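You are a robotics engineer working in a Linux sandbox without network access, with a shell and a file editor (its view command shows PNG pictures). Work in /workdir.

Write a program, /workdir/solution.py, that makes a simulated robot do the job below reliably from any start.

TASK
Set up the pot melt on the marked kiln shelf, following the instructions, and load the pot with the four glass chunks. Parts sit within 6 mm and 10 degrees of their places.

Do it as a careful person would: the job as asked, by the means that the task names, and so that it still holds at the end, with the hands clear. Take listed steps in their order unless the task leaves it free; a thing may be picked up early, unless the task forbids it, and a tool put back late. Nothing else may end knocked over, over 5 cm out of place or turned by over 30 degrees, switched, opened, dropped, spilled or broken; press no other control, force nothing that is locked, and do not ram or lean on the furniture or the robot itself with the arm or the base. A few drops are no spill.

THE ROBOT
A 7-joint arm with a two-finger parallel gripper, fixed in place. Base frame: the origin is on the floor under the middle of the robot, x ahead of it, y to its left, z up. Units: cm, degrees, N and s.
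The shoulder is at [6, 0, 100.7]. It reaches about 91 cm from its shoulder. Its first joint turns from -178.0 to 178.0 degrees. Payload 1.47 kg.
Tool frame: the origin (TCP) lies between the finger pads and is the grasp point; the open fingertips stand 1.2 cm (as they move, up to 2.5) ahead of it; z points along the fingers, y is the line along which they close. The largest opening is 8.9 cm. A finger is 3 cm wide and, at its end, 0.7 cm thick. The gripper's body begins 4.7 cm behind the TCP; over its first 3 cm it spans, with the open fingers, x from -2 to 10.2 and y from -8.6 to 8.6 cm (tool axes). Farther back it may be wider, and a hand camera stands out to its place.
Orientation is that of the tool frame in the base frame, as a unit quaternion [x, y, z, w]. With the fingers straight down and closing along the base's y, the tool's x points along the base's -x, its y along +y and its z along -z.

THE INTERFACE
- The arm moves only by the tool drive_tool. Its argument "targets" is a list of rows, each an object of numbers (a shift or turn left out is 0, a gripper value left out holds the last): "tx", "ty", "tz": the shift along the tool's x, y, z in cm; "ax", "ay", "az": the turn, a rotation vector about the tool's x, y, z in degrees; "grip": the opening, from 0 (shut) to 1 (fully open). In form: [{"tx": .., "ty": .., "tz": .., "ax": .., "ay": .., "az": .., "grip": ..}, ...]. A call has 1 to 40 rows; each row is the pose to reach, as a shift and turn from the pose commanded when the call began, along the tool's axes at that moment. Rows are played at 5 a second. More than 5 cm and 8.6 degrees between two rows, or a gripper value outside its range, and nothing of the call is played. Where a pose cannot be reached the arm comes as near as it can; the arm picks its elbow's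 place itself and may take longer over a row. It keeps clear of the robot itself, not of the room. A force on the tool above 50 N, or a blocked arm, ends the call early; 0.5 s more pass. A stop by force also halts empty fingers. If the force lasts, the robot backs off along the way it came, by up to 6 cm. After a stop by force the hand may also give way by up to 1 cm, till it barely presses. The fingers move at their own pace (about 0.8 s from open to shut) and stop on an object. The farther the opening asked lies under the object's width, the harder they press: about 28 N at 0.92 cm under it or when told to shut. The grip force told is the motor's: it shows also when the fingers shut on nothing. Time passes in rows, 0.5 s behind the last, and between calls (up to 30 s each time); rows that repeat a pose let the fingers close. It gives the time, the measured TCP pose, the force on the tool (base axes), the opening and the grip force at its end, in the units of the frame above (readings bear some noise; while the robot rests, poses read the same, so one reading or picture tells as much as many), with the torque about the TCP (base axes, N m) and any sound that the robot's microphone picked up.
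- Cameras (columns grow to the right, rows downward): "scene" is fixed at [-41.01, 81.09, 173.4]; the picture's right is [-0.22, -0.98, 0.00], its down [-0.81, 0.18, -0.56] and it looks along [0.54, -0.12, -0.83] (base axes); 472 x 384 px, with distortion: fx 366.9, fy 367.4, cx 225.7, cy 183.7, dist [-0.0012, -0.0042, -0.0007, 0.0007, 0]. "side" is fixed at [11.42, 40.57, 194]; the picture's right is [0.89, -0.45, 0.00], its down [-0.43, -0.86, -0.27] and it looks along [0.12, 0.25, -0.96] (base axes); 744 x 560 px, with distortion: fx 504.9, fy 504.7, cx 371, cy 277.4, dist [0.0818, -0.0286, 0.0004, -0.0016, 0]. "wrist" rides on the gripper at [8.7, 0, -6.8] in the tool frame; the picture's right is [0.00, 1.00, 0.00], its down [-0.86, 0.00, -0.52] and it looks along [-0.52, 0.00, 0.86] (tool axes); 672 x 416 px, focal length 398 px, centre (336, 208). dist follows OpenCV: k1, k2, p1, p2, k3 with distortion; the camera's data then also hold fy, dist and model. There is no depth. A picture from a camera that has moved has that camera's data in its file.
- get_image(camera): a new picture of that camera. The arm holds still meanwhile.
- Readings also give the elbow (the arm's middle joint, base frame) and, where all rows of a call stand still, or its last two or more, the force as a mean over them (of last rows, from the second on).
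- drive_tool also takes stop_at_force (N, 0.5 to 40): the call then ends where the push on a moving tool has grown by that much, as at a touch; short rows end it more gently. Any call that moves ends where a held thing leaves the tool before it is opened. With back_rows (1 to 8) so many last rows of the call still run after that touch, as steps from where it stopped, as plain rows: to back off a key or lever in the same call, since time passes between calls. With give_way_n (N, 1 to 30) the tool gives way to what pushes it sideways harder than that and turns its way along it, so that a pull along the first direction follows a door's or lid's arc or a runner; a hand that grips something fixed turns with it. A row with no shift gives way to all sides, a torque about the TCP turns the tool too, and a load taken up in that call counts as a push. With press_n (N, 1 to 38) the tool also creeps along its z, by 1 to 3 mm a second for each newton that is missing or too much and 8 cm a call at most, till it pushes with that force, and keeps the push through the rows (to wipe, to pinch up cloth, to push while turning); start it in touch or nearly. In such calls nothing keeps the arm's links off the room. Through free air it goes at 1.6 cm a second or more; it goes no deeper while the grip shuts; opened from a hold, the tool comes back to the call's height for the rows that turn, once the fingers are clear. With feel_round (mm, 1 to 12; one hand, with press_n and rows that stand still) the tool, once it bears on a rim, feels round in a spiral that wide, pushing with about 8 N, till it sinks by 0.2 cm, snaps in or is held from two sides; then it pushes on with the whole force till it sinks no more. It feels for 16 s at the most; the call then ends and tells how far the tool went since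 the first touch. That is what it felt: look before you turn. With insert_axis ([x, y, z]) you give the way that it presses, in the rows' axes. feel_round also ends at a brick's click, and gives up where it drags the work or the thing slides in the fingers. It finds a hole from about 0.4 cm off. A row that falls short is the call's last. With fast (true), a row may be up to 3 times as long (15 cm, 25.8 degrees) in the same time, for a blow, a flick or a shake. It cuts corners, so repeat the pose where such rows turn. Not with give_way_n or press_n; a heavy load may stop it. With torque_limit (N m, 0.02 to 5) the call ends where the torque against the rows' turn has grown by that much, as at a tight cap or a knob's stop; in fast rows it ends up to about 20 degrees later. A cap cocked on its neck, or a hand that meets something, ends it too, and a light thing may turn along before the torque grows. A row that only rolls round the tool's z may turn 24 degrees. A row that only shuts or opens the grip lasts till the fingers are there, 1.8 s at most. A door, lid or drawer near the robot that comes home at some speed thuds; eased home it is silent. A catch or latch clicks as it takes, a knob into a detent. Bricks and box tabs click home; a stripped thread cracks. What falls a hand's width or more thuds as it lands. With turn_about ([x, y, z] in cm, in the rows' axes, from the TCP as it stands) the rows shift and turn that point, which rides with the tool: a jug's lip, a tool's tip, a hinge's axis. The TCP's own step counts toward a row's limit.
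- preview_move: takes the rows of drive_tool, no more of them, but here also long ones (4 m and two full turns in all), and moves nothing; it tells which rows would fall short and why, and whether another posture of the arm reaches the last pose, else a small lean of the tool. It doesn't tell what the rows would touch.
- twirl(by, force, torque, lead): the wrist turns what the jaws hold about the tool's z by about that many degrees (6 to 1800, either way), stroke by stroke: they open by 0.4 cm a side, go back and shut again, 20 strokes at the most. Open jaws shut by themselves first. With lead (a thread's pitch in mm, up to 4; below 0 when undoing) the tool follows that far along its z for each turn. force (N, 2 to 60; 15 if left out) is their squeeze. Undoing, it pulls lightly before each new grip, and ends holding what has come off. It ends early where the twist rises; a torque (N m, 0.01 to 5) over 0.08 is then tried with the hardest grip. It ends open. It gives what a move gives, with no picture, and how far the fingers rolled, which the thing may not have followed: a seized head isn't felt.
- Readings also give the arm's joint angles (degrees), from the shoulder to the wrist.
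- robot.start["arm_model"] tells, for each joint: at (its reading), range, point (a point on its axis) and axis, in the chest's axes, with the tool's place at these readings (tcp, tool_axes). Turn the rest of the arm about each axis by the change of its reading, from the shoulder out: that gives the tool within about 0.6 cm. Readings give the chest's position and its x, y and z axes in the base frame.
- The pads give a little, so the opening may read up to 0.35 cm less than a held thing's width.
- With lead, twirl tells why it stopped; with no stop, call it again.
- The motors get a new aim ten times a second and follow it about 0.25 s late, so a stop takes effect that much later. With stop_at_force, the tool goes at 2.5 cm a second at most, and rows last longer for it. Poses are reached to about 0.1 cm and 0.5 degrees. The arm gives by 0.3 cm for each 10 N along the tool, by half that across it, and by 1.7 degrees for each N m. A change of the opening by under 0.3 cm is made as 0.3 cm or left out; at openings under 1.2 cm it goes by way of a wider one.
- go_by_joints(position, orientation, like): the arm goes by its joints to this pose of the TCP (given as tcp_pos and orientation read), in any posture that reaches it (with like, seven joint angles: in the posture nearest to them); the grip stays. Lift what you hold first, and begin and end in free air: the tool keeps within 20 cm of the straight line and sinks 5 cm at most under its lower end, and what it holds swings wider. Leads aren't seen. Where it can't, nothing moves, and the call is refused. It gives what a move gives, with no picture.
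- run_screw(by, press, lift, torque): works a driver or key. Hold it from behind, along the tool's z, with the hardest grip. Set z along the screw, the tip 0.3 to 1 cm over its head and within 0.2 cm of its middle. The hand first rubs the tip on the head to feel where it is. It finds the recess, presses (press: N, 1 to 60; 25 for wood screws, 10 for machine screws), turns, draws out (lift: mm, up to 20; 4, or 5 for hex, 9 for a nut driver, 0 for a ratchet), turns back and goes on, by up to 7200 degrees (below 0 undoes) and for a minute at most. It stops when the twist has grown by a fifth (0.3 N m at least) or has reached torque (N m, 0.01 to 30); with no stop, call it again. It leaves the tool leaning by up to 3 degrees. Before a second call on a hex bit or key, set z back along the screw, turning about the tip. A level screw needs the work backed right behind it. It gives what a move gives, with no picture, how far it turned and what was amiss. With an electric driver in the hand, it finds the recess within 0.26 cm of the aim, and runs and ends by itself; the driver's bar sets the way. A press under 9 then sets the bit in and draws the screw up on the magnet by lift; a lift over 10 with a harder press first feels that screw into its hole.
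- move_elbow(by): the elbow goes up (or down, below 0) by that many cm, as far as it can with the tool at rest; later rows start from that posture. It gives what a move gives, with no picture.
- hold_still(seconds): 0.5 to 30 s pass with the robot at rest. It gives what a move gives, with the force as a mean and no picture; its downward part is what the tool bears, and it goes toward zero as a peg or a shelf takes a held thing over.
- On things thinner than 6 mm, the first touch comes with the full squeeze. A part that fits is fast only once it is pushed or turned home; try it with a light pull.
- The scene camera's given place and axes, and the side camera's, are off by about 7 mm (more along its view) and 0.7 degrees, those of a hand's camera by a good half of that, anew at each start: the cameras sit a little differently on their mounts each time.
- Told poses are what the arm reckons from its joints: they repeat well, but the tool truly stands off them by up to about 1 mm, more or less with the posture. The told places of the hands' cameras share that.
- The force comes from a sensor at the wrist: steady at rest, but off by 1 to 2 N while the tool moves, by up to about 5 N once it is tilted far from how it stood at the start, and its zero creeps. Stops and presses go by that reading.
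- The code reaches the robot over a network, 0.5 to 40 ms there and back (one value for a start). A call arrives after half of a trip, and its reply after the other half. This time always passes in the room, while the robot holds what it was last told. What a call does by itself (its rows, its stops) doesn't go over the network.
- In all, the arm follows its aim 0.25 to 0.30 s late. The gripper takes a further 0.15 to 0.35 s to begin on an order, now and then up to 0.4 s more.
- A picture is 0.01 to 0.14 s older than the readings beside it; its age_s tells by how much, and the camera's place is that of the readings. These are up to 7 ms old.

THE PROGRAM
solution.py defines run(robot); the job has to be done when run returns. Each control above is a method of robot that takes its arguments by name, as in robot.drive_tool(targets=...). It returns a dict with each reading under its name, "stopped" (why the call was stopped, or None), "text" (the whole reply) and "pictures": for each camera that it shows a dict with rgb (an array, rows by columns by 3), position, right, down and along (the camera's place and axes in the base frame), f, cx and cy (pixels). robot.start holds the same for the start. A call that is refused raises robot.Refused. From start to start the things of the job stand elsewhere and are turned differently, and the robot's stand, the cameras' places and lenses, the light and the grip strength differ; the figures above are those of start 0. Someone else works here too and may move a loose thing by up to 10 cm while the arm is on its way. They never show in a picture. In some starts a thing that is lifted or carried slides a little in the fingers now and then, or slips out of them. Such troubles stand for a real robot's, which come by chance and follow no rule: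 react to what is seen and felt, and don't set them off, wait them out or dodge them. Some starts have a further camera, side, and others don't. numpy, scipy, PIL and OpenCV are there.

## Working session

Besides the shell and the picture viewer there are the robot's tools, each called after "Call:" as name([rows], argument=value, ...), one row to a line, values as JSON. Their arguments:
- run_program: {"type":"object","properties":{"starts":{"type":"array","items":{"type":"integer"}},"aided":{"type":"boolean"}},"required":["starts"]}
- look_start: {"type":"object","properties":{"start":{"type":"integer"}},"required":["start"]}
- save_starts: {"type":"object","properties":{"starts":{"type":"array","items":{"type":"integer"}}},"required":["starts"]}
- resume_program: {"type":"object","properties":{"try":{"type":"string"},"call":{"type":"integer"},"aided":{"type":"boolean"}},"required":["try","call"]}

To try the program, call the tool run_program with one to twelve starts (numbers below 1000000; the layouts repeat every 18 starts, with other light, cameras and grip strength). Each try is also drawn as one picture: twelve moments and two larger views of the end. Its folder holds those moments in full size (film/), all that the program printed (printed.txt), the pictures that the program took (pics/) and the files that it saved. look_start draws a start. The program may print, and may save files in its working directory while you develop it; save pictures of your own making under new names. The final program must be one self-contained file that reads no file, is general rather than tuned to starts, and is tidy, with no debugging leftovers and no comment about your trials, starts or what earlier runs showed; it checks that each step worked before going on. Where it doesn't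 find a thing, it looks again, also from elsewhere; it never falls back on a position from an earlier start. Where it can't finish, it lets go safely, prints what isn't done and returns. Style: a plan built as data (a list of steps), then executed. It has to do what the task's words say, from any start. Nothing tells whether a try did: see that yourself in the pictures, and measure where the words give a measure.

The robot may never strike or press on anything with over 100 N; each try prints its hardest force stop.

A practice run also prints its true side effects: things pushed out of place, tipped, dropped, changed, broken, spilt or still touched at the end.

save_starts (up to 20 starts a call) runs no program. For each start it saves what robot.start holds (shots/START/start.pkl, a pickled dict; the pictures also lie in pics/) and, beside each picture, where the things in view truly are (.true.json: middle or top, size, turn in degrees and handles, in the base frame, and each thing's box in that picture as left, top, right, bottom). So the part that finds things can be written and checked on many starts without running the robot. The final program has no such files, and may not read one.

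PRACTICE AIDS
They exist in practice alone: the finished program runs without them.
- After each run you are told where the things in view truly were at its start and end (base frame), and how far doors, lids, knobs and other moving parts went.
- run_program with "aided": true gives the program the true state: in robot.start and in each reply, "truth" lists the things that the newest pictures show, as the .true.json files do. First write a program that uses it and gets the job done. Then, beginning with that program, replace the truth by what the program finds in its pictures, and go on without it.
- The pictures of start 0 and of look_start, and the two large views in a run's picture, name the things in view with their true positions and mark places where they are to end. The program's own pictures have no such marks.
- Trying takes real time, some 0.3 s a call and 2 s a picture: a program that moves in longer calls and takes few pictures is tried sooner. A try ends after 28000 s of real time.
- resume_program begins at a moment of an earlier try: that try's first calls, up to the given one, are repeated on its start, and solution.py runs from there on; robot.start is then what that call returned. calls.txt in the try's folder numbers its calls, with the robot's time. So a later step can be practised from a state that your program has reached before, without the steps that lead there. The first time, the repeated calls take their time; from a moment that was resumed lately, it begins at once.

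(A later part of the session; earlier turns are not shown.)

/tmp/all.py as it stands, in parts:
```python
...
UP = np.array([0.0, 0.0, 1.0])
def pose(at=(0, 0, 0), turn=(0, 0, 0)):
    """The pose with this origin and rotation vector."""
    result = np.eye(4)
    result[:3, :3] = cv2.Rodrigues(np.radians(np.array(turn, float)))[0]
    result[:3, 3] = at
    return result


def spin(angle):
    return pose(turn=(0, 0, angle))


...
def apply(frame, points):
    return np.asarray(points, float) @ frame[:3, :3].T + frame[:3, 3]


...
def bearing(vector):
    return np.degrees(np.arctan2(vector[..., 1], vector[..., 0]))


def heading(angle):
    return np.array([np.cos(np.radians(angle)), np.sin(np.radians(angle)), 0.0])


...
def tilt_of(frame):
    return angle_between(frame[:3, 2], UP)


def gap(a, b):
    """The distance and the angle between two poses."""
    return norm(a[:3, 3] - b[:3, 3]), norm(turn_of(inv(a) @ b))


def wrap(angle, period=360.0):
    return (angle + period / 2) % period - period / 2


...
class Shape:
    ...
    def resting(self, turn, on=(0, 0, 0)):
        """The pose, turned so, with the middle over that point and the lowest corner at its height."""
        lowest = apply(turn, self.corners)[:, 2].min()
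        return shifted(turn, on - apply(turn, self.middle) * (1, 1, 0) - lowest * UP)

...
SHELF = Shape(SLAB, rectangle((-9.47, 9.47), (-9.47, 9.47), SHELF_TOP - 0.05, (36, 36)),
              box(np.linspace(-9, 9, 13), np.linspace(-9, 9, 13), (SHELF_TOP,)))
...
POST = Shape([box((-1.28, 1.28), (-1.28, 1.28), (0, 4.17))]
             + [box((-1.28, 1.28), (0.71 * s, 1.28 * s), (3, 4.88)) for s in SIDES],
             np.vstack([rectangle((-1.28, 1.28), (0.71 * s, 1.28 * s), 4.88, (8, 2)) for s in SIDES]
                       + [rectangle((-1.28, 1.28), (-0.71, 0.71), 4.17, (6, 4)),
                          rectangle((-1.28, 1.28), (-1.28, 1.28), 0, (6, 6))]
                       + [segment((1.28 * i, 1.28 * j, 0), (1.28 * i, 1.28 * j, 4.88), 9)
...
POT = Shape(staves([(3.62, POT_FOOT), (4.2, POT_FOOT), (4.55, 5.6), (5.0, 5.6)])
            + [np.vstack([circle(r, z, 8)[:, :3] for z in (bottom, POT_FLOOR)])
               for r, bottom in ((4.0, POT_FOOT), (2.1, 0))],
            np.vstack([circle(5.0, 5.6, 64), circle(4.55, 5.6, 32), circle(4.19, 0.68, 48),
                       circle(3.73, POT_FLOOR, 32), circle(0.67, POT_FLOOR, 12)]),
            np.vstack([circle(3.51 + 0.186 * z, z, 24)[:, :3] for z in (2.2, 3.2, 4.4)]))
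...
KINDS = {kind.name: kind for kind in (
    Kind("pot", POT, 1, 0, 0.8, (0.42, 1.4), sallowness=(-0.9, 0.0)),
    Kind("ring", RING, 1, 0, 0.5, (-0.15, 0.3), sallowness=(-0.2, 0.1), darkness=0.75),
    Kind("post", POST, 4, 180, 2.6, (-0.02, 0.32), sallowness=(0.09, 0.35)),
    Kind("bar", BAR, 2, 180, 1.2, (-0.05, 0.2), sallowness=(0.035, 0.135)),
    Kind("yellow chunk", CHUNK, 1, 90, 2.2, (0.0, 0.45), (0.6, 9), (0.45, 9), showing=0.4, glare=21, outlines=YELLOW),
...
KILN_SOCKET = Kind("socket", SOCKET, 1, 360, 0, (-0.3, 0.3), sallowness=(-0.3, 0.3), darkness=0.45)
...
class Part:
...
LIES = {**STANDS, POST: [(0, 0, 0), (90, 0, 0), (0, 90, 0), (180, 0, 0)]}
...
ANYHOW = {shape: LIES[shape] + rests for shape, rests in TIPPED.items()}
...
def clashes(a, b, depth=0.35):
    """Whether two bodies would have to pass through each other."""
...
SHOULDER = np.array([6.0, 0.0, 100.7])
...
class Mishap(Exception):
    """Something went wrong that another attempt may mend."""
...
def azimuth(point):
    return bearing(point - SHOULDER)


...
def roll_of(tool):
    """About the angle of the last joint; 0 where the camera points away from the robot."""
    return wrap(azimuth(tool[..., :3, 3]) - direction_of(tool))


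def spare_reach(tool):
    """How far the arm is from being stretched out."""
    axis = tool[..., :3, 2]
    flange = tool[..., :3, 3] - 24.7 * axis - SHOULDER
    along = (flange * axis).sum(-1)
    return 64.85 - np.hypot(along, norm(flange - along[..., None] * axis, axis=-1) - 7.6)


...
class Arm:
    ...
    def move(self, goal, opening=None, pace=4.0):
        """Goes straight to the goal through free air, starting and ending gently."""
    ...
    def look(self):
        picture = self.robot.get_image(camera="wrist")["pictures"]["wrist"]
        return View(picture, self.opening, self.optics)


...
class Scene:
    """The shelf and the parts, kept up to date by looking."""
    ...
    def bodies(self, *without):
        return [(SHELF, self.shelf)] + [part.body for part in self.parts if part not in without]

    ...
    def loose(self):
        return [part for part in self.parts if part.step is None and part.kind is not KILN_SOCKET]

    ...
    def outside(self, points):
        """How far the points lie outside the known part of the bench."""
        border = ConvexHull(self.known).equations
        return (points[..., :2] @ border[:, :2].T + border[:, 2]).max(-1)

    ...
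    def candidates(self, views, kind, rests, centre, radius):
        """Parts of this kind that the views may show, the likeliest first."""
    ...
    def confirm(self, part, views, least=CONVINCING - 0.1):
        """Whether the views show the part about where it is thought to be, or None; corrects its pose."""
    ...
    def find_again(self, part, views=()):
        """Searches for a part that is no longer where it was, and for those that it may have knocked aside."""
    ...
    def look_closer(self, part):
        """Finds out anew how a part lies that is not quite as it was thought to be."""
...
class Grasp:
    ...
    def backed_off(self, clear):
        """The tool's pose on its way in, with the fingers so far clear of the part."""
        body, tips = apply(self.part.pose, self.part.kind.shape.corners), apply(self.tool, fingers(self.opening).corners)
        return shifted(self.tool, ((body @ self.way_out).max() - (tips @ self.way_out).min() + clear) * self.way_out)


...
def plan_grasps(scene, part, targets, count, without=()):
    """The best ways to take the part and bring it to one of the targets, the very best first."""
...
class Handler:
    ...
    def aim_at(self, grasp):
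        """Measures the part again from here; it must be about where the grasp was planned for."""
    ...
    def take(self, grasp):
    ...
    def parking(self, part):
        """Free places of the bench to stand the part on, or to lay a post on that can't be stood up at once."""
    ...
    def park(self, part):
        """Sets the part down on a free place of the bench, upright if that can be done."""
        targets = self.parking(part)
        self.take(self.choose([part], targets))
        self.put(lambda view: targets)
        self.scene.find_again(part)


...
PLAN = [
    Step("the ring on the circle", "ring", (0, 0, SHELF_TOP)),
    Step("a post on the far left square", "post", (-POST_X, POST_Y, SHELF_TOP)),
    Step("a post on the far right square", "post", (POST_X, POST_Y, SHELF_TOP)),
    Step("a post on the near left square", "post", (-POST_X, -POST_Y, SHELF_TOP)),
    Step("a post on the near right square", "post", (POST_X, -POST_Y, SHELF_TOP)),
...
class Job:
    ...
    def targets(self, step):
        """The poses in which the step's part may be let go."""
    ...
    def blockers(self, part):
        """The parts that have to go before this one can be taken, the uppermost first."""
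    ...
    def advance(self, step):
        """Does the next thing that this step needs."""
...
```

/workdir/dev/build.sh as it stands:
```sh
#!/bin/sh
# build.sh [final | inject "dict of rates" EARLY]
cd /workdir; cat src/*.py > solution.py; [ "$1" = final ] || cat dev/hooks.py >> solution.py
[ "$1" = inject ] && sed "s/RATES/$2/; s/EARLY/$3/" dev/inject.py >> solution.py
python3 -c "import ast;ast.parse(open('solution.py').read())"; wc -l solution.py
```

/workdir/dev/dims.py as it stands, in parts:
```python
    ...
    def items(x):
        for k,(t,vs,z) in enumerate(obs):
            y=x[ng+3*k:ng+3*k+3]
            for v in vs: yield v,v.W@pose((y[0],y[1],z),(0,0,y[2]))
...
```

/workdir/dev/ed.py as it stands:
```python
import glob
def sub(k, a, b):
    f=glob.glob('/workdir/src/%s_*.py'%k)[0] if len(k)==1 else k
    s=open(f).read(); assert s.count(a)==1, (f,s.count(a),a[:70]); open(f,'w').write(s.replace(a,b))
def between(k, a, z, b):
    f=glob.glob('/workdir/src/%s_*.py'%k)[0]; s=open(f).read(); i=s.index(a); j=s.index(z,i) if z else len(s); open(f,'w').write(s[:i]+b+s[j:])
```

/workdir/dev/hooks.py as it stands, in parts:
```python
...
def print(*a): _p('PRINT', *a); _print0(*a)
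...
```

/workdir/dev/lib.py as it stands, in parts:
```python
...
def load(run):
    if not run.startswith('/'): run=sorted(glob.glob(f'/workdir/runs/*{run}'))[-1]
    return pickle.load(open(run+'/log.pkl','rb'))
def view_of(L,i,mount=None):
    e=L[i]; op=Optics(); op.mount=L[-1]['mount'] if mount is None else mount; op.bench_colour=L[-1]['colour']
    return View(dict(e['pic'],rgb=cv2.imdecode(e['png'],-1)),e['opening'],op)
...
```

```bash
cd /workdir/dev; cat > /tmp/e4.py <<'EOF'
from ed import *
between('f', '    def aim_at(', '    def take(', '''    def aim_at(self, grasp):
        """Measures the part again from here; it must be about where the grasp was planned for."""
        part, before, retreat, view = grasp.part, grasp.part.pose, grasp.backed_off(4), self.arm.look()
        seen = self.scene.confirm(part, [view])
        distance, angle = gap(before, part.pose)
        if seen is False or distance > 0.8 or angle > 10:
            self.arm.move(retreat, pace=1.5)
            if seen:
                self.scene.look_closer(part)
            else:
                self.scene.find_again(part, [view])
            raise Mishap(f"the {part.kind.name} was not where it had been")

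    def give_up(self, grasp, reason):
        """Notes that this grasp has failed, and finds out anew how the part lies."""
        self.scene.failed.append(grasp.tool)
        self.arm.move(grasp.backed_off(4), pace=1.5)
        self.scene.look_closer(grasp.part)
        raise Mishap(reason)

''')
between('g', '    def clear_away(', '    def advance(', '''    def park_one(self, parts):
        """Sets the first of these parts that can be taken on a free place of the bench."""
        for part in parts:
            try:
                return self.handler.park(part)
            except NoWay as reason:
                print(f"Making room: {reason}.")
        raise Mishap(f"the {parts[-1].kind.name} can't be got at")

    def clear_away(self, part):
        """Sets the part aside, and before it the parts that hem it in."""
        waiting = self.blockers(part) + [part]
        while part in self.scene.parts:
            self.park_one([other for other in waiting if other in self.scene.parts])

''')
EOF
PYTHONPATH=. python3 /tmp/e4.py; cat > t_stuck.py <<'EOF'
from lib import *
K=dict(KINDS,socket=KILN_SOCKET)
def job_of(run,i):
    L=load(run); j=Job.__new__(Job); sc=j.scene=Scene(None); sc.shelf=L[i]['shelf']; j.handler=Handler(sc)
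    n=next(i for i,e in enumerate(L) if sum(p[0]!='socket' for p in e['parts'])>=12)
    sc.known=np.vstack([apply(sc.shelf,SHELF.corners)[:,:2]]+[apply(p,K[k].shape.corners)[:,:2] for k,p,s in L[n]['parts'] if k!='socket'])
    sc.parts=[Part(K[k],p.copy(),step=next((st for st in PLAN if st.words==s),None)) for k,p,s in L[i]['parts']]
    return j,L
def tell(j,part):
    t=time.time(); G=plan_grasps(j.scene,part,j.handler.parking(part),2)
    return ['w%.1f cost %.1f tilt %.0f/%.0f roll %.0f/%.0f spare %.1f ->t%.0f'%(g.width,g.cost,180-tilt_of(g.tool),180-tilt_of(g.target@inv(g.held)),roll_of(g.tool),roll_of(g.target@inv(g.held)),spare_reach(g.tool),tilt_of(g.target)) for g in G],'%.1fs'%(time.time()-t)
if __name__=='__main__':
    j,L=job_of('018_start29',70); p=[p for p in j.scene.parts if tilt_of(p.pose)>45][0]; print(tell(j,p), j.blockers(p))
    j,L=job_of('018_start29',28); p=[p for p in j.scene.parts if tilt_of(p.pose)>45][0]; print(tell(j,p), [(b.kind.name,b.middle) for b in j.blockers(p)])
    j,L=job_of('018_start28',104); views=[view_of(L,i) for i in (101,102,103)]
    pot=j.scene.candidates(views,KINDS['pot'],ANYHOW,np.array([44,25,68.5]),5)[0]; j.scene.parts.append(pot); print(tell(j,pot))
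    for a in range(0,360,30):
        pot.pose=POT.resting(spin(a)@pose(turn=(80,0,0)),np.array([58,19,j.scene.level])); print(a,'mouth',round(wrap(bearing(pot.pose[:3,2])-azimuth(pot.middle))),tell(j,pot))
EOF
python3 t_stuck.py
```

```text
(['w4.9 cost 16.8 tilt 24/24 roll 3/4 spare 6.8 ->t90', 'w4.9 cost 17.0 tilt 32/32 roll 3/4 spare 9.1 ->t90'], '0.3s') []
(['w4.9 cost 15.4 tilt 1/6 roll -11/6 spare 3.1 ->t90', 'w4.9 cost 15.4 tilt 8/14 roll -11/6 spare 6.4 ->t90'], '0.4s') []
(['w0.8 cost 2.3 tilt 33/33 roll 70/4 spare 19.6 ->t0', 'w0.8 cost 2.3 tilt 34/33 roll 80/4 spare 15.5 ->t0'], '0.1s')
0 mouth -110 (['w0.8 cost 6.7 tilt 48/33 roll 118/-1 spare 27.0 ->t0', 'w0.8 cost 7.3 tilt 50/31 roll -62/-69 spare 26.9 ->t0'], '0.1s')
30 mouth -80 (['w0.8 cost 8.8 tilt 48/33 roll 52/4 spare 9.8 ->t0', 'w0.8 cost 9.1 tilt 47/33 roll 61/4 spare 5.9 ->t0'], '0.1s')
60 mouth -50 (['w0.8 cost 8.8 tilt 52/33 roll 15/4 spare 3.8 ->t0', 'w0.8 cost 9.0 tilt 47/33 roll 63/-1 spare 3.4 ->t0'], '0.1s')
90 mouth -20 ([], '0.1s')
120 mouth 10 ([], '0.1s')
150 mouth 40 (['w0.8 cost 9.2 tilt 48/33 roll -43/4 spare 2.1 ->t0', 'w0.8 cost 12.2 tilt 47/33 roll -53/4 spare 0.7 ->t0'], '0.1s')
180 mouth 70 (['w0.8 cost 5.0 tilt 47/33 roll -84/4 spare 9.7 ->t0', 'w0.8 cost 5.0 tilt 48/33 roll -75/4 spare 12.4 ->t0'], '0.1s')
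210 mouth 100 (['w0.8 cost 4.6 tilt 48/33 roll -71/-1 spare 16.2 ->t0', 'w0.8 cost 4.8 tilt 47/33 roll -80/-1 spare 12.1 ->t0'], '0.1s')
240 mouth 130 (['w0.8 cost 4.5 tilt 48/33 roll -100/-1 spare 25.1 ->t0', 'w0.8 cost 4.8 tilt 47/33 roll -108/-1 spare 21.9 ->t0'], '0.1s')
270 mouth 160 (['w0.8 cost 5.1 tilt 49/31 roll -2/72 spare 32.5 ->t0', 'w0.8 cost 5.3 tilt 50/31 roll -10/72 spare 32.0 ->t0'], '0.1s')
300 mouth -170 (['w0.8 cost 5.1 tilt 49/31 roll 12/-69 spare 31.9 ->t0', 'w0.8 cost 5.4 tilt 50/31 roll 21/-69 spare 32.1 ->t0'], '0.1s')
330 mouth -140 (['w0.8 cost 5.5 tilt 48/33 roll 109/4 spare 27.4 ->t0', 'w0.8 cost 5.6 tilt 52/33 roll 101/4 spare 29.4 ->t0'], '0.1s')
```

```bash
cd /workdir/dev; cat > t_mc.py <<'EOF'
from t_stuck import *
import builtins
rng=np.random.default_rng(int(sys.argv[1])); runs=[r for r in sorted(glob.glob('/workdir/runs/01[4-6]*')) if glob.glob(r+'/log.pkl')]
tally=Counter(); t0=time.time()
for run in runs:
    L=load(run); n=next(i for i,e in enumerate(L) if sum(p[0]!='socket' for p in e['parts'])>=12)
    for trial in range(int(sys.argv[2])):
        j,_=job_of(run,n); sc=j.scene; k=rng.integers(0,12) if trial%2 else rng.integers(1,5); 
        for st in PLAN[:k]:
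            P=[p for p in sc.loose() if p.kind.name==st.kind]; p=P[rng.integers(len(P))]; p.pose=sc.shelf@pose(st.place); p.step=st
        st=PLAN[k]; P=[p for p in sc.loose() if p.kind.name==st.kind]; p=P[rng.integers(len(P))]; shape=p.kind.shape; m0=p.middle*(1,1,0)+sc.level*UP
        for _ in range(200):
            rest=LIES[shape][rng.integers(1,3)] if shape is POST and trial%2==0 else (0,0,0)
            yaw=rng.uniform(0,360) if norm(rest) else bearing(p.pose[:3,0])+rng.uniform(-25,25)
            f=shape.resting(spin(yaw)@pose(turn=rest),m0+rng.uniform(2,10)*heading(rng.uniform(0,360)))
            if not any(clashes((shape,f),b,-0.02) for b in sc.bodies(p)): break
        p.pose=f; res='direct'
        if norm(rest) or not plan_grasps(sc,p,j.targets(st),1):
            try:
                B=j.blockers(p); res='park' if not B else 'blockers'
                if B and not any(plan_grasps(sc,b,j.handler.parking(b),1) for b in B): res='blockers stuck'
            except Mishap: res='STUCK'
            if res!='park': print(run[-11:],st.kind,rest,res,'r %.0f'%norm((p.middle-SHOULDER)[:2]),'shelf',apply(inv(sc.shelf),p.middle).round(1),'out %.0f'%sc.outside(p.middle),[b.kind.name+('*' if b.step else '') for b in B] if res!='STUCK' else '',flush=True)
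        tally[st.kind.split()[-1]+(' lying' if norm(rest) else ''),res]+=1
print(sorted(tally.items()),time.time()-t0)
EOF
(OMP_NUM_THREADS=1 OPENBLAS_NUM_THREADS=1 timeout 560 python3 t_mc.py 1 16 > /tmp/mc1.txt 2>&1 &) ; OMP_NUM_THREADS=1 OPENBLAS_NUM_THREADS=1 timeout 560 python3 t_mc.py 2 16; sleep 10; cat /tmp/mc1.txt
```

```text
/014_start7 green chunk (0, 0, 0) blockers r 56 shelf [ 25.7 -16.9   0.9] out -3 ['white chunk']
015_start11 post (0, 0, 0) blockers r 63 shelf [-27.6 -12.7   2.4] out -4 ['post']
015_start14 post (90, 0, 0) blockers r 82 shelf [-34.9  -0.4   1.3] out 4 ['post']
/016_start0 post (90, 0, 0) blockers r 75 shelf [-12.1   8.6   1.3] out -1 ['post']
[(('bar', 'direct'), 16), (('chunk', 'blockers'), 1), (('chunk', 'direct'), 48), (('post', 'blockers'), 1), (('post', 'direct'), 50), (('post lying', 'blockers'), 2), (('post lying', 'park'), 142), (('pot', 'direct'), 17), (('ring', 'direct'), 11)] 159.1249384880066
015_start14 post (90, 0, 0) blockers r 78 shelf [-32.9  -4.1   1.3] out 0 ['post']
016_start16 bar (0, 0, 0) blockers r 61 shelf [11.5 -1.6  0.6] out -11 ['post*']
[(('bar', 'blockers'), 1), (('bar', 'direct'), 24), (('chunk', 'direct'), 50), (('post', 'direct'), 50), (('post lying', 'blockers'), 1), (('post lying', 'park'), 143), (('pot', 'direct'), 12), (('ring', 'direct'), 7)] 154.00364136695862
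```

```bash
cd /workdir; dev/build.sh inject "ring=0.7, post=0.2, bar=0.45, pot=0.8, chunk=0.3, shelf=0.08" 0.35; python3 -m pyflakes solution.py 2>/dev/null | head
```

```text
2022 solution.py
```

Call:
run_program(starts=[24,27,28,29], aided=true)

```text
start 24: the program ran to its end; ended at 1240 s after 717 calls; force stops 0; side effects: melt chunk blue on the floor; picture: runs/020_start24/film.png
truly, at the start (base frame, cm): marked kiln shelf middle [38.1, 37.4, 69.2], turned 141.0 degrees; steel ring middle [25.5, 50.7, 69.6], turned -51.0 degrees; notched kiln post middle [10.5, 49.9, 71.0], turned -75.0 degrees; notched kiln post middle [14.0, 67.3, 71.0], turned -72.0 degrees; notched kiln post middle [15.0, 54.7, 71.0], turned -15.0 degrees; notched kiln post middle [7.0, 55.4, 71.0], turned -68.0 degrees; ceramic bar middle [49.8, 30.9, 69.1], turned 46.0 degrees; ceramic bar middle [54.6, 29.1, 69.1], turned 37.0 degrees; clay melt pot middle [62.9, 22.4, 71.3], turned -127.0 degrees; blue glass chunk middle [57.2, 12.1, 69.5], turned -45.0 degrees; white glass chunk middle [46.7, 14.5, 69.4], turned -53.0 degrees; green glass chunk middle [52.9, 16.4, 69.5], turned -5.0 degrees; yellow glass chunk middle [41.0, 19.7, 69.5], turned -41.0 degrees; glass kiln cord middle [22.8, 69.2, 69.7]; glass kiln plug middle [38.8, 59.8, 79.5], turned -45.0 degrees
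truly, at the end (base frame, cm): marked kiln shelf middle [38.1, 37.4, 69.2], turned 141.0 degrees; steel ring middle [38.2, 37.5, 71.0], turned -104.0 degrees; notched kiln post middle [45.5, 35.3, 72.4], turned -39.0 degrees; notched kiln post middle [42.0, 30.8, 72.4], turned -39.0 degrees; notched kiln post middle [34.5, 44.3, 72.4], turned -39.0 degrees; notched kiln post middle [30.8, 39.7, 72.4], turned -39.0 degrees; ceramic bar middle [36.4, 35.3, 74.7], turned -39.0 degrees; ceramic bar middle [40.0, 39.7, 74.7], turned -39.0 degrees; clay melt pot middle [38.3, 37.6, 77.5], turned -87.0 degrees; blue glass chunk middle [69.2, 20.7, 1.1], turned 55.0 degrees; white glass chunk middle [38.1, 39.1, 76.8], turned -42.0 degrees; green glass chunk middle [40.0, 36.4, 76.9], turned 148.0 degrees; yellow glass chunk middle [36.5, 37.7, 77.0], turned -152.0 degrees; glass kiln plug middle [38.8, 59.8, 79.5], turned -45.0 degrees; leaflet middle [69.4, 46.2, 81.8], turned -44.0 degrees; glass rod middle [49.0, 82.6, 86.8], turned -45.0 degrees
truly, parts that move: kiln power switch turns from 0 (shut) to 24 (open) degrees: 0 at the start, 0 to 0 on the way, 0 at the end
Putting a post on the far right square: injected slip.
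Putting a post on the far right square: injected slip.
Putting a bar in the far notches: what the bar is to rest on is not seen in its place.
Putting a bar in the far notches: injected slip.
Putting the pot on the bars: injected slip.
Putting the pot on the bars: the shelf is not seen where it was.
The shelf is not where it was; looking for it.
Putting the pot on the bars: the shelf had been moved.
Putting the yellow chunk in the pot: injected slip.
Putting the green chunk in the pot: injected slip.
Putting the blue chunk in the pot: injected slip.
Putting the blue chunk in the pot: no blue chunk is to be found.
Not done: the blue chunk in the pot.
time 1238.7 calls 458 pics 238 cpu 146

start 27: the program ran to its end; ended at 1988 s after 1028 calls; force stops 0; side effects: melt chunk white on the floor; picture: runs/020_start27/film.png
truly, at the start (base frame, cm): marked kiln shelf middle [47.9, 42.0, 69.2], turned -46.0 degrees; steel ring middle [24.2, 48.7, 69.6], turned -7.0 degrees; notched kiln post middle [14.5, 54.7, 71.0], turned -53.0 degrees; notched kiln post middle [9.1, 57.6, 71.0], turned -17.0 degrees; notched kiln post middle [32.4, 59.6, 71.0], turned -13.0 degrees; notched kiln post middle [28.9, 67.4, 71.0], turned -20.0 degrees; ceramic bar middle [55.1, 32.5, 69.1], turned 45.0 degrees; ceramic bar middle [55.3, 26.4, 69.1], turned 42.0 degrees; clay melt pot middle [66.3, 24.4, 71.3], turned 31.0 degrees; blue glass chunk middle [52.1, 13.3, 69.5], turned -32.0 degrees; white glass chunk middle [61.5, 13.8, 69.4], turned -83.0 degrees; green glass chunk middle [58.1, 17.4, 69.5], turned -42.0 degrees; yellow glass chunk middle [39.4, 31.2, 69.5], turned -139.0 degrees
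truly, at the end (base frame, cm): marked kiln shelf middle [47.9, 42.0, 69.2], turned -46.0 degrees; steel ring middle [47.9, 42.1, 71.0], turned -44.0 degrees; notched kiln post middle [54.9, 38.9, 72.4], turned 134.0 degrees; notched kiln post middle [40.8, 45.3, 72.4], turned -47.0 degrees; notched kiln post middle [45.0, 49.3, 72.4], turned -46.0 degrees; notched kiln post middle [50.7, 35.0, 72.4], turned -46.0 degrees; ceramic bar middle [49.9, 44.1, 74.7], turned -46.0 degrees; ceramic bar middle [45.7, 40.2, 74.7], turned -46.0 degrees; clay melt pot middle [47.9, 42.1, 77.5], turned 32.0 degrees; blue glass chunk middle [49.9, 42.6, 76.8], turned 139.0 degrees; white glass chunk middle [42.6, -31.5, 0.9], turned -168.0 degrees; green glass chunk middle [48.6, 40.2, 76.9], turned 45.0 degrees; yellow glass chunk middle [46.4, 42.2, 76.9], turned -46.0 degrees; glass kiln plug middle [42.4, 63.3, 79.5], turned -45.0 degrees; leaflet middle [69.8, 59.6, 81.8], turned -45.0 degrees; glass rod middle [52.5, 86.2, 86.8], turned -45.0 degrees
truly, parts that move: program dial turns from 0 (shut) to 240 (open) degrees: 0 at the start, 0 to 0 on the way, 0 at the end; kiln power switch turns from 0 (shut) to 24 (open) degrees: 0 at the start, 0 to 0 on the way, 0 at the end
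Putting the ring on the circle: injected slip.
Putting a post on the near left square: the shelf is not seen where it was.
The shelf is not where it was; looking for it.
Putting a post on the near left square: the shelf had been moved.
Putting the pot on the bars: injected slip.
A bar is no longer seen in its place.
Putting a post on the near right square: injected slip.
A post is no longer seen in its place.
Putting a post on the far left square: the bar was not where it had been.
Putting a post on the far left square: the bar was not where it had been.
Putting a post on the far left square: the bar was not where it had been.
Putting a post on the near right square: there is no way to take a post and put it down; making room first.
Putting a post on the near right square: injected slip.
Putting a post on the near right square: injected slip.
Putting the white chunk in the pot: injected slip.
Putting the white chunk in the pot: no white chunk is to be found.
Putting the blue chunk in the pot: injected slip.
Not done: the white chunk in the pot.
time 1986.5 calls 654 pics 343 cpu 417

start 28: the program ran to its end; ended at 1180 s after 652 calls; force stops 0; side effects: none; picture: runs/020_start28/film.png
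truly, at the start (base frame, cm): marked kiln shelf middle [36.4, 33.0, 69.2], turned 131.0 degrees; steel ring middle [19.1, 44.0, 69.6], turned -35.0 degrees; notched kiln post middle [5.5, 46.0, 71.0], turned -38.0 degrees; notched kiln post middle [2.0, 54.7, 71.0], turned -61.0 degrees; notched kiln post middle [7.2, 52.2, 71.0], turned -35.0 degrees; notched kiln post middle [19.7, 57.9, 71.0], turned -77.0 degrees; ceramic bar middle [44.2, 22.3, 69.1], turned 49.0 degrees; ceramic bar middle [49.7, 21.7, 69.1], turned 40.0 degrees; clay melt pot middle [60.4, 17.7, 71.3], turned -82.0 degrees; blue glass chunk middle [45.9, 7.7, 69.5], turned -59.0 degrees; white glass chunk middle [41.7, 12.4, 69.4], turned -24.0 degrees; green glass chunk middle [49.2, 13.7, 69.5], turned -33.0 degrees; yellow glass chunk middle [36.3, 13.6, 69.5], turned 137.0 degrees
truly, at the end (base frame, cm): marked kiln shelf middle [36.4, 33.0, 69.2], turned 131.0 degrees; steel ring middle [36.5, 33.0, 71.0], turned -88.0 degrees; notched kiln post middle [33.9, 40.4, 72.4], turned -48.0 degrees; notched kiln post middle [29.5, 36.6, 72.4], turned -49.0 degrees; notched kiln post middle [43.5, 29.5, 72.4], turned 131.0 degrees; notched kiln post middle [39.0, 25.7, 72.4], turned -49.0 degrees; ceramic bar middle [34.3, 31.2, 74.7], turned 131.0 degrees; ceramic bar middle [38.7, 34.9, 74.7], turned 132.0 degrees; clay melt pot middle [36.4, 33.1, 77.5], turned -64.0 degrees; blue glass chunk middle [38.8, 32.8, 77.0], turned -39.0 degrees; white glass chunk middle [36.9, 34.5, 76.8], turned 30.0 degrees; green glass chunk middle [36.1, 31.2, 76.9], turned -38.0 degrees; yellow glass chunk middle [34.6, 33.3, 76.9], turned -57.0 degrees; glass kiln plug middle [35.3, 56.2, 79.5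], turned -45.0 degrees; leaflet middle [68.4, 47.8, 81.8], turned -42.0 degrees; glass rod middle [45.5, 79.1, 86.8], turned -45.0 degrees
truly, parts that move: program dial turns from 0 (shut) to 240 (open) degrees: 0 at the start, 0 to 0 on the way, 0 at the end; kiln power switch turns from 0 (shut) to 24 (open) degrees: 0 at the start, 0 to 0 on the way, 0 at the end
Putting the ring on the circle: injected slip.
Putting a bar in the far notches: injected slip.
Putting a bar in the far notches: the bar met something above its place.
Putting a bar in the far notches: the bar met something above its place.
Putting a bar in the far notches: the bar met something above its place.
Putting a bar in the far notches: the bar met something above its place.
Putting the pot on the bars: injected slip.
Putting the blue chunk in the pot: the blue chunk was not seen in its place.
The pot melt is set up and loaded.
time 1179.3 calls 439 pics 192 cpu 127

start 29: the program ran to its end; ended at 870 s after 470 calls; force stops 0; side effects: none; picture: runs/020_start29/film.png
truly, at the start (base frame, cm): marked kiln shelf middle [52.3, 49.5, 69.2], turned -45.0 degrees; steel ring middle [31.9, 53.8, 69.6], turned -39.0 degrees; notched kiln post middle [19.6, 60.1, 71.0], turned -26.0 degrees; notched kiln post middle [23.8, 63.4, 71.0], turned -69.0 degrees; notched kiln post middle [29.4, 64.8, 71.0], turned -41.0 degrees; notched kiln post middle [34.1, 67.3, 71.0], turned -51.0 degrees; ceramic bar middle [57.3, 34.6, 69.1], turned -130.0 degrees; ceramic bar middle [65.4, 36.4, 69.1], turned 45.0 degrees; clay melt pot middle [74.9, 33.2, 71.3], turned -19.0 degrees; blue glass chunk middle [55.9, 24.6, 69.5], turned -63.0 degrees; white glass chunk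 middle [62.8, 20.3, 69.4], turned -76.0 degrees; green glass chunk middle [67.0, 22.9, 69.5], turned -10.0 degrees; yellow glass chunk middle [46.7, 37.4, 69.5], turned -78.0 degrees
truly, at the end (base frame, cm): marked kiln shelf middle [52.3, 49.5, 69.2], turned -45.0 degrees; steel ring middle [52.4, 49.5, 71.0], turned -84.0 degrees; notched kiln post middle [59.5, 46.5, 72.4], turned -45.0 degrees; notched kiln post middle [45.2, 52.4, 72.4], turned -45.0 degrees; notched kiln post middle [49.3, 56.5, 72.4], turned -45.0 degrees; notched kiln post middle [55.4, 42.3, 72.4], turned -46.0 degrees; ceramic bar middle [57.3, 34.6, 69.1], turned -130.0 degrees; ceramic bar middle [54.3, 48.8, 73.6], turned 121.0 degrees; clay melt pot middle [74.9, 33.2, 71.3], turned -19.0 degrees; blue glass chunk middle [55.9, 24.6, 69.5], turned -63.0 degrees; white glass chunk middle [62.8, 20.3, 69.4], turned -76.0 degrees; green glass chunk middle [67.0, 22.9, 69.5], turned -10.0 degrees; yellow glass chunk middle [46.7, 37.4, 69.5], turned -78.0 degrees; glass kiln plug middle [49.4, 70.4, 79.5], turned -45.0 degrees; leaflet middle [78.4, 61.9, 81.8], turned -53.0 degrees; glass rod middle [59.6, 93.2, 86.8], turned -45.0 degrees
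truly, parts that move: program dial turns from 0 (shut) to 240 (open) degrees: 0 at the start, 0 to 0 on the way, 0 at the end; kiln power switch turns from 0 (shut) to 24 (open) degrees: 0 at the start, 0 to 0 on the way, 0 at the end
Putting a post on the far left square: injected slip.
Putting a post on the far left square: a move was stopped: stopped in row 5: the held thing left the tool; the commanded pose is now the measured one.
Putting a post on the far left square: injected slip.
Putting a bar in the far notches: injected slip.
Putting a bar in the far notches: the bar can't be got at.
Putting a bar in the far notches: the bar can't be got at.
Putting a bar in the far notches: the bar can't be got at.
Putting a bar in the far notches: the bar can't be got at.
Putting a bar in the far notches: the bar can't be got at.
Putting a bar in the far notches: the bar can't be got at.
Putting a bar in the far notches: the bar can't be got at.
Putting a bar in the far notches: the bar can't be got at.
Putting a bar in the far notches: the bar can't be got at.
Not done: a bar in the far notches; a bar in the near notches; the pot on the bars; the yellow chunk in the pot; the green chunk in the pot; the white chunk in the pot; the blue chunk in the pot.
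time 869.4 calls 295 pics 162 cpu 126
```

```bash
cd /workdir; for s in 24 27; do grep -E "INJECT drop .*chunk|SOUND" runs/020_start$s/trace.txt | cut -c1-150; done; echo; grep -B12 -A1 "is to rest on" runs/020_start24/trace.txt | cut -c1-170; echo; grep -A32 "INJECT drop bar" runs/020_start28/trace.txt | cut -c1-170; echo; grep -A6 "INJECT drop bar" runs/020_start29/trace.txt | cut -c1-170
```

```text
[838]    SOUND {'heard': 'thud'}
[838] INJECT drop yellow chunk [38.9 29.6 85.5] shelf frame [ 5.5 -5.7 17. ]
[957] INJECT drop green chunk [53.9 16.4 81.4] shelf frame [25.5 -6.6 12.9]
[1087]    SOUND {'heard': 'thud, thud'}
[1087] INJECT drop blue chunk [52.9 17.  85.6] shelf frame [24.3 -6.7 17.1]
[1550]    SOUND {'heard': 'thud, thud, thud'}
[1550] INJECT drop white chunk [57.3 20.9 85.4] shelf frame [21.8 -7.8 17. ]
[1912]    SOUND {'heard': 'thud'}
[1912] INJECT drop blue chunk [51.4 12.5 85.4] shelf frame [ 23.8 -17.9  17. ]

[484]   aim pic 80 (14.04 67.27 68.49 y108.3 t0.0) err [ 0.04 -0.03 -0.07] a0 tilt0 q [ 91  60 -13  66  13  56  58]
[488]   held pic 81 sc 0.66 [-0.02 -0.    4.86] (14.09 67.30 71.49 y108.6 t0.3) err [ 0.09  0.02 -0.07] a-0 tilt0 open 2.6
[496]   held pic 82 sc 0.67 [-0.03 -0.01  4.88] (41.99 30.72 73.85 y141.3 t0.1) err [-0.01  0.02 -0.11] a0 tilt0 open 2.6
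[498]   held pic 83 sc 0.63 [-0.04 -0.    4.89] (42.00 30.63 70.67 y141.3 t0.1) err [-0.    0.03 -0.09] a0 tilt0 open 2.6
[502]    stopped: touch [-0.4, -0.6, 0.4]
[502]   release [0.03 0.05 0.01] a 0.1 z 1.41 q [ 58  24 -17 127  14  30 -21]
[508]   check pic 84 (7.22 -2.75 1.40 y-180.0 t0.0) err [ 0.06 -0.01 -0.07] a0 tilt0 sc 0.72
[512] bar cost 2.0 open 3.2 tilt 16/16 roll -7/89 spare 22.4/19.8
[517]   aim pic 86 (54.63 29.12 68.48 y37.4 t0.0) err [ 0.03  0.02 -0.02] a0 tilt0 q [ 46  29 -14 122  27  16 -28]
[520]   aim pic 87 (54.63 29.11 68.48 y37.5 t0.0) err [ 0.03  0.01 -0.02] a1 tilt0 q [ 41  36  -8 120  31  10 -31]
[524]   held pic 88 sc 0.75 [-0.17  0.    3.25] (54.76 29.13 71.57 y37.4 t0.0) err [ 0.16  0.13 -0.03] a0 tilt0 open 1.2
[530]   held pic 89 sc 0.78 [-0.17  0.    3.25] (40.08 39.79 78.04 y-38.8 t0.1) err [ 0.08 -0.01  0.14] a0 tilt0 open 1.2
[530] PRINT Putting a bar in the far notches: what the bar is to rest on is not seen in its place.
[536] INJECT drop bar [54.  28.6 79.5] shelf frame [17.9  3.  11. ]

[385] INJECT drop bar [38.7 35.  81. ] shelf frame [ 0.   3.  12.5]
[388] PRINT Putting a bar in the far notches: injected slip.
[416]   CLOSE bar (51.01 51.47 68.17 y139.5 t1.2) sc 0.42 False err [ 9.91 15.68 -4.53] a33 tilt35 pic 67
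[416]   CLOSE bar (54.30 48.72 68.53 y137.8 t0.0) sc 0.69 False err [13.2  12.92 -4.17] a32 tilt35 pic 67
[416]   CLOSE bar (54.34 48.68 68.53 y137.8 t0.0) sc 0.68 False err [13.24 12.88 -4.17] a32 tilt35 pic 67
[434]   CLOSE bar (53.97 48.43 69.87 y133.5 t1.5) sc 0.51 False err [12.86 12.62 -2.83] a27 tilt35 pic 70
[482]   CLOSE bar (41.11 35.64 72.51 y106.2 t22.9) sc 0.76 True err [ 0.13  0.04 -0.23] a0 tilt35 pic 74
[482]   FIND_AGAIN bar (38.74 35.06 68.53 y39.6 t0.0) missing [] pic 74
[505] INSPECT pic 77 post 0.82 post 0.70 post 0.80 post 0.78 ring 0.82
[508] bar cost 1.4 open 3.2 tilt 18/25 roll -56/3 spare 17.8/27.7
[511]   aim pic 79 (41.21 35.41 72.51 y106.3 t22.9) err [ 0.23 -0.19 -0.23] a0 tilt35 q [ 77  31 -44 107  38  68 -85]
[517]   aim pic 80 (41.05 35.79 72.51 y106.0 t22.9) err [ 0.07  0.19 -0.23] a-0 tilt35 q [ 73  40 -39 107  45  60 -91]
[522]   held pic 81 sc 0.85 [-0.25  0.    2.45] (41.06 35.80 75.57 y105.9 t23.1) err [-0.12  0.1  -0.28] a-0 tilt23 open 1.19
[530]   held pic 82 sc 0.90 [-0.25 -0.    2.45] (16.91 52.63 72.51 y75.0 t0.1) err [ 0.01  0.23 -0.29] a-0 tilt1 open 1.19
[532]   held pic 83 sc 0.90 [-0.25 -0.    2.45] (16.94 52.65 69.73 y74.9 t0.1) err [ 0.04  0.16 -0.27] a-0 tilt1 open 1.19
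[538]    stopped: touch [0.6, 0.3, 0.0]
[538]   release [ 0.05 -0.09  0.59] a 0.1 z 0.58 q [101  37 -13 120  97   0 -79]
[565]   CLOSE bar (17.00 52.33 68.53 y74.5 t0.0) sc 0.88 True err [0.   0.03 0.03] a-1 tilt0 pic 88
[565]   FIND_AGAIN bar (16.98 52.50 69.12 y74.9 t0.1) missing [] pic 88
[568] bar cost 0.4 open 3.2 tilt 0/0 roll 4/-84 spare 18.7/24.5
[572]   aim pic 90 (16.99 52.35 68.53 y74.5 t0.0) err [-0.01  0.05  0.03] a-0 tilt0 q [104  33 -28 113  24  40 -13]
[576]   aim pic 91 (17.00 52.35 68.53 y74.5 t0.0) err [-0.    0.05  0.03] a-1 tilt0 q [103  40 -25 111  28  35 -15]
[580]   held pic 92 sc 0.84 [ 0.   -0.    2.82] (17.11 52.38 71.56 y74.5 t0.3) err [0.01 0.18 0.06] a-1 tilt0 open 1.19
[585]   held pic 93 sc 0.86 [ 0.   -0.    2.82] (38.57 34.96 77.95 y130.7 t0.1) err [-0.03  0.16  0.05] a-0 tilt0 open 1.19
[587]   held pic 94 sc 0.86 [ 0.   -0.    2.82] (38.71 35.07 75.50 y131.2 t0.5) err [-0.09  0.17  0.  ] a0 tilt0 open 1.19
[594]    stopped: touch [0.5, 0.0, 0.3]
[594] PRINT Putting a bar in the far notches: the bar met something above its place.
[606]    stopped: touch [0.6, 0.4, 0.2]
[606]   release [-21.67  17.33  -5.6 ] a 56.6 z -0.00 q [102  39 -24 111  27  35 -15]
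[624] INSPECT pic 97 post 0.81 post 0.83 post 0.79 post 0.79 ring 0.84
[627] bar cost 0.4 open 3.2 tilt 0/0 roll 4/-84 spare 18.8/24.5
[632]   aim pic 99 (16.98 52.33 68.53 y74.5 t0.0) err [-0.02  0.13  0.03] a-1 tilt0 q [ 96  31 -18 113  15  38  -6]
[635]   aim pic 100 (16.96 52.33 68.53 y74.4 t0.0) err [-0.04  0.13  0.03] a-1 tilt0 q [ 94  38 -16 112  18  33  -9]

[670] INJECT drop bar [55.5 50.4 80.8] shelf frame [ 1.5  2.9 12.3]
[673] PRINT Putting a bar in the far notches: injected slip.
[701]   CLOSE bar (70.94 57.07 68.13 y127.9 t16.1) sc 0.53 False err [16.53  8.15 -4.9 ] a7 tilt145 pic 124
[701]   CLOSE bar (71.06 56.12 68.47 y127.3 t0.0) sc 0.51 False err [16.76  7.32 -4.53] a6 tilt145 pic 124
[751]   CLOSE bar (53.99 48.61 73.07 y-59.3 t36.4) sc 0.79 True err [ 0.03 -0.08 -0.05] a-0 tilt145 pic 128
[751]   FIND_AGAIN bar (54.39 51.41 68.47 y45.1 t0.0) missing [] pic 128
[771] INSPECT pic 131 ring 0.74 post 0.79 post 0.86 post 0.78 post 0.74
```

```bash
cd /workdir; grep -E "PRINT|CLOSE|cost|INJECT" runs/020_start27/trace.txt | sed -n '/INJECT drop pot/,/yellow chunk cost/p' | cut -c1-165
```

```text
[567] INJECT drop pot [53.7 35.8 83.1] shelf frame [ 8.5 -0.1 14.8]
[570] PRINT Putting the pot on the bars: injected slip.
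[595]   CLOSE post (49.91 35.40 69.78 y132.6 t0.0) sc 0.73 True err [-0.09  0.1  -0.18] a-0 tilt0 pic 99
[644]   CLOSE pot (55.49 33.01 68.71 y44.5 t10.7) sc 0.82 True err [-0.15  0.04 -0.13] a0 tilt11 pic 103
[654] PRINT A bar is no longer seen in its place.
[669]   CLOSE bar (43.08 42.58 73.93 y-46.5 t1.5) sc 0.82 True err [-0.21  0.09 -0.17] a0 tilt0 pic 109
[671] bar cost 0.4 open 3.2 tilt 0/0 roll -88/1 spare 10.2/18.0
[687] INJECT drop bar [39.8 47.1 80.4] shelf frame [-9.2 -2.3 12. ]
[690] PRINT Putting a post on the near right square: injected slip.
[716]   CLOSE bar (42.52 48.53 70.95 y137.4 t17.0) sc 0.80 True err [-0.08 -0.03 -0.17] a0 tilt163 pic 118
[746] PRINT A post is no longer seen in its place.
[762]   CLOSE post (45.85 50.06 69.78 y100.3 t0.0) sc 0.74 True err [-0.15  0.06 -0.18] a0 tilt0 pic 124
[777] bar cost 1.1 open 3.2 tilt 8/8 roll 94/1 spare 15.1/21.4
[805]   CLOSE bar (43.11 42.59 73.94 y-46.6 t1.1) sc 0.83 True err [-0.18  0.1  -0.16] a0 tilt0 pic 129
[805] PRINT Putting a post on the far left square: the bar was not where it had been.
[817] bar cost 1.1 open 3.2 tilt 1/0 roll -86/1 spare 15.6/18.1
[838]   CLOSE bar (43.12 42.59 73.95 y-46.6 t1.3) sc 0.83 True err [-0.17  0.1  -0.15] a0 tilt0 pic 137
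[838] PRINT Putting a post on the far left square: the bar was not where it had been.
[850] bar cost 1.0 open 3.2 tilt 1/0 roll -86/1 spare 15.5/18.0
[870]   CLOSE bar (43.11 42.58 73.90 y-46.5 t1.1) sc 0.82 True err [-0.18  0.09 -0.2 ] a0 tilt0 pic 145
[870] PRINT Putting a post on the far left square: the bar was not where it had been.
[882] bar cost 1.0 open 3.2 tilt 1/0 roll -86/1 spare 15.6/18.1
[941]   CLOSE bar (19.61 53.89 68.37 y75.4 t0.0) sc 0.85 True err [-0.09 -0.01 -0.13] a0 tilt0 pic 159
[945] bar cost 6.5 open 3.2 tilt 24/7 roll 99/5 spare 6.9/18.7
[1012]   CLOSE bar (31.59 54.61 68.37 y59.9 t0.0) sc 0.81 True ? pic 170
[1015] post cost 0.5 open 4.6 tilt 0/0 roll 43/8 spare 8.4/9.7
[1050] PRINT Putting a post on the near right square: there is no way to take a post and put it down; making room first.
[1052] pot cost 1.9 open 3.0 tilt 20/9 roll -0/23 spare 10.9/12.2
[1107]   CLOSE pot (62.79 28.67 68.38 y0.0 t0.0) sc 0.86 True ? pic 189
[1110] post cost 1.6 open 4.6 tilt 0/0 roll -4/-3 spare 16.0/20.2
[1123] INJECT drop post [50.9 30.6 81.4] shelf frame [10.4 -5.7 13. ]
[1126] PRINT Putting a post on the near right square: injected slip.
[1151]   CLOSE post (47.95 32.12 71.06 y-70.2 t90.0) sc 0.75 True ? pic 198
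[1163] post cost 4.4 open 4.6 tilt 54/36 roll 19/68 spare 35.0/6.9
[1178] INJECT drop post [35.9 37.2 82.4] shelf frame [ -4.7 -12.   14. ]
[1181] PRINT Putting a post on the near right square: injected slip.
[1206]   CLOSE post (25.14 37.89 69.66 y-28.5 t90.0) sc 0.76 True ? pic 210
[1222] post cost 8.8 open 4.6 tilt 44/34 roll -134/83 spare 12.7/11.0
[1292]   CLOSE post (12.41 57.08 68.38 y0.6 t0.0) sc 0.82 True ? pic 224
[1294] post cost 0.4 open 4.6 tilt 0/0 roll -7/-6 spare 15.0/15.7
[1333] bar cost 0.3 open 3.2 tilt 0/0 roll 0/-89 spare 16.6/10.2
[1371] bar cost 0.7 open 3.2 tilt 0/0 roll 5/-89 spare 11.9/16.0
[1412] pot cost 0.1 open 3.0 tilt 9/9 roll 23/-3 spare 12.2/12.6
[1447] yellow chunk cost 6.9 open 4.2 tilt 16/19 roll 2/-87 spare 33.9/9.1
```

```bash
cd /workdir; ls; wc -l src/*.py; cat dev/build.sh; cat dev/tr.sh
```

```text
dev
pics
runs
shots
solution.py
src
start0
  333 src/a_shapes.py
  401 src/b_vision.py
  168 src/c_arm.py
  316 src/d_scene.py
  204 src/e_grasp.py
  175 src/f_handle.py
  297 src/g_job.py
 1894 total
#!/bin/sh
# build.sh [final | inject "dict of rates" EARLY]
cd /workdir; cat src/*.py > solution.py; [ "$1" = final ] || cat dev/hooks.py >> solution.py
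[ "$1" = inject ] && sed "s/RATES/$2/; s/EARLY/$3/" dev/inject.py >> solution.py
python3 -c "import ast;ast.parse(open('solution.py').read())"; wc -l solution.py
#!/bin/sh
# tr.sh RUN : the notable lines of each trace
for d in /workdir/runs/$1*; do echo "== $(basename $d)"; grep -E "PRINT|CLOSE|SHIFT|LOW|INJECT|SLIP|FIND|INSPECT|VERDICT|stopped: [^t]|SOUND" $d/trace.txt | grep -v "PRINT time" | cut -c1-260; done
```

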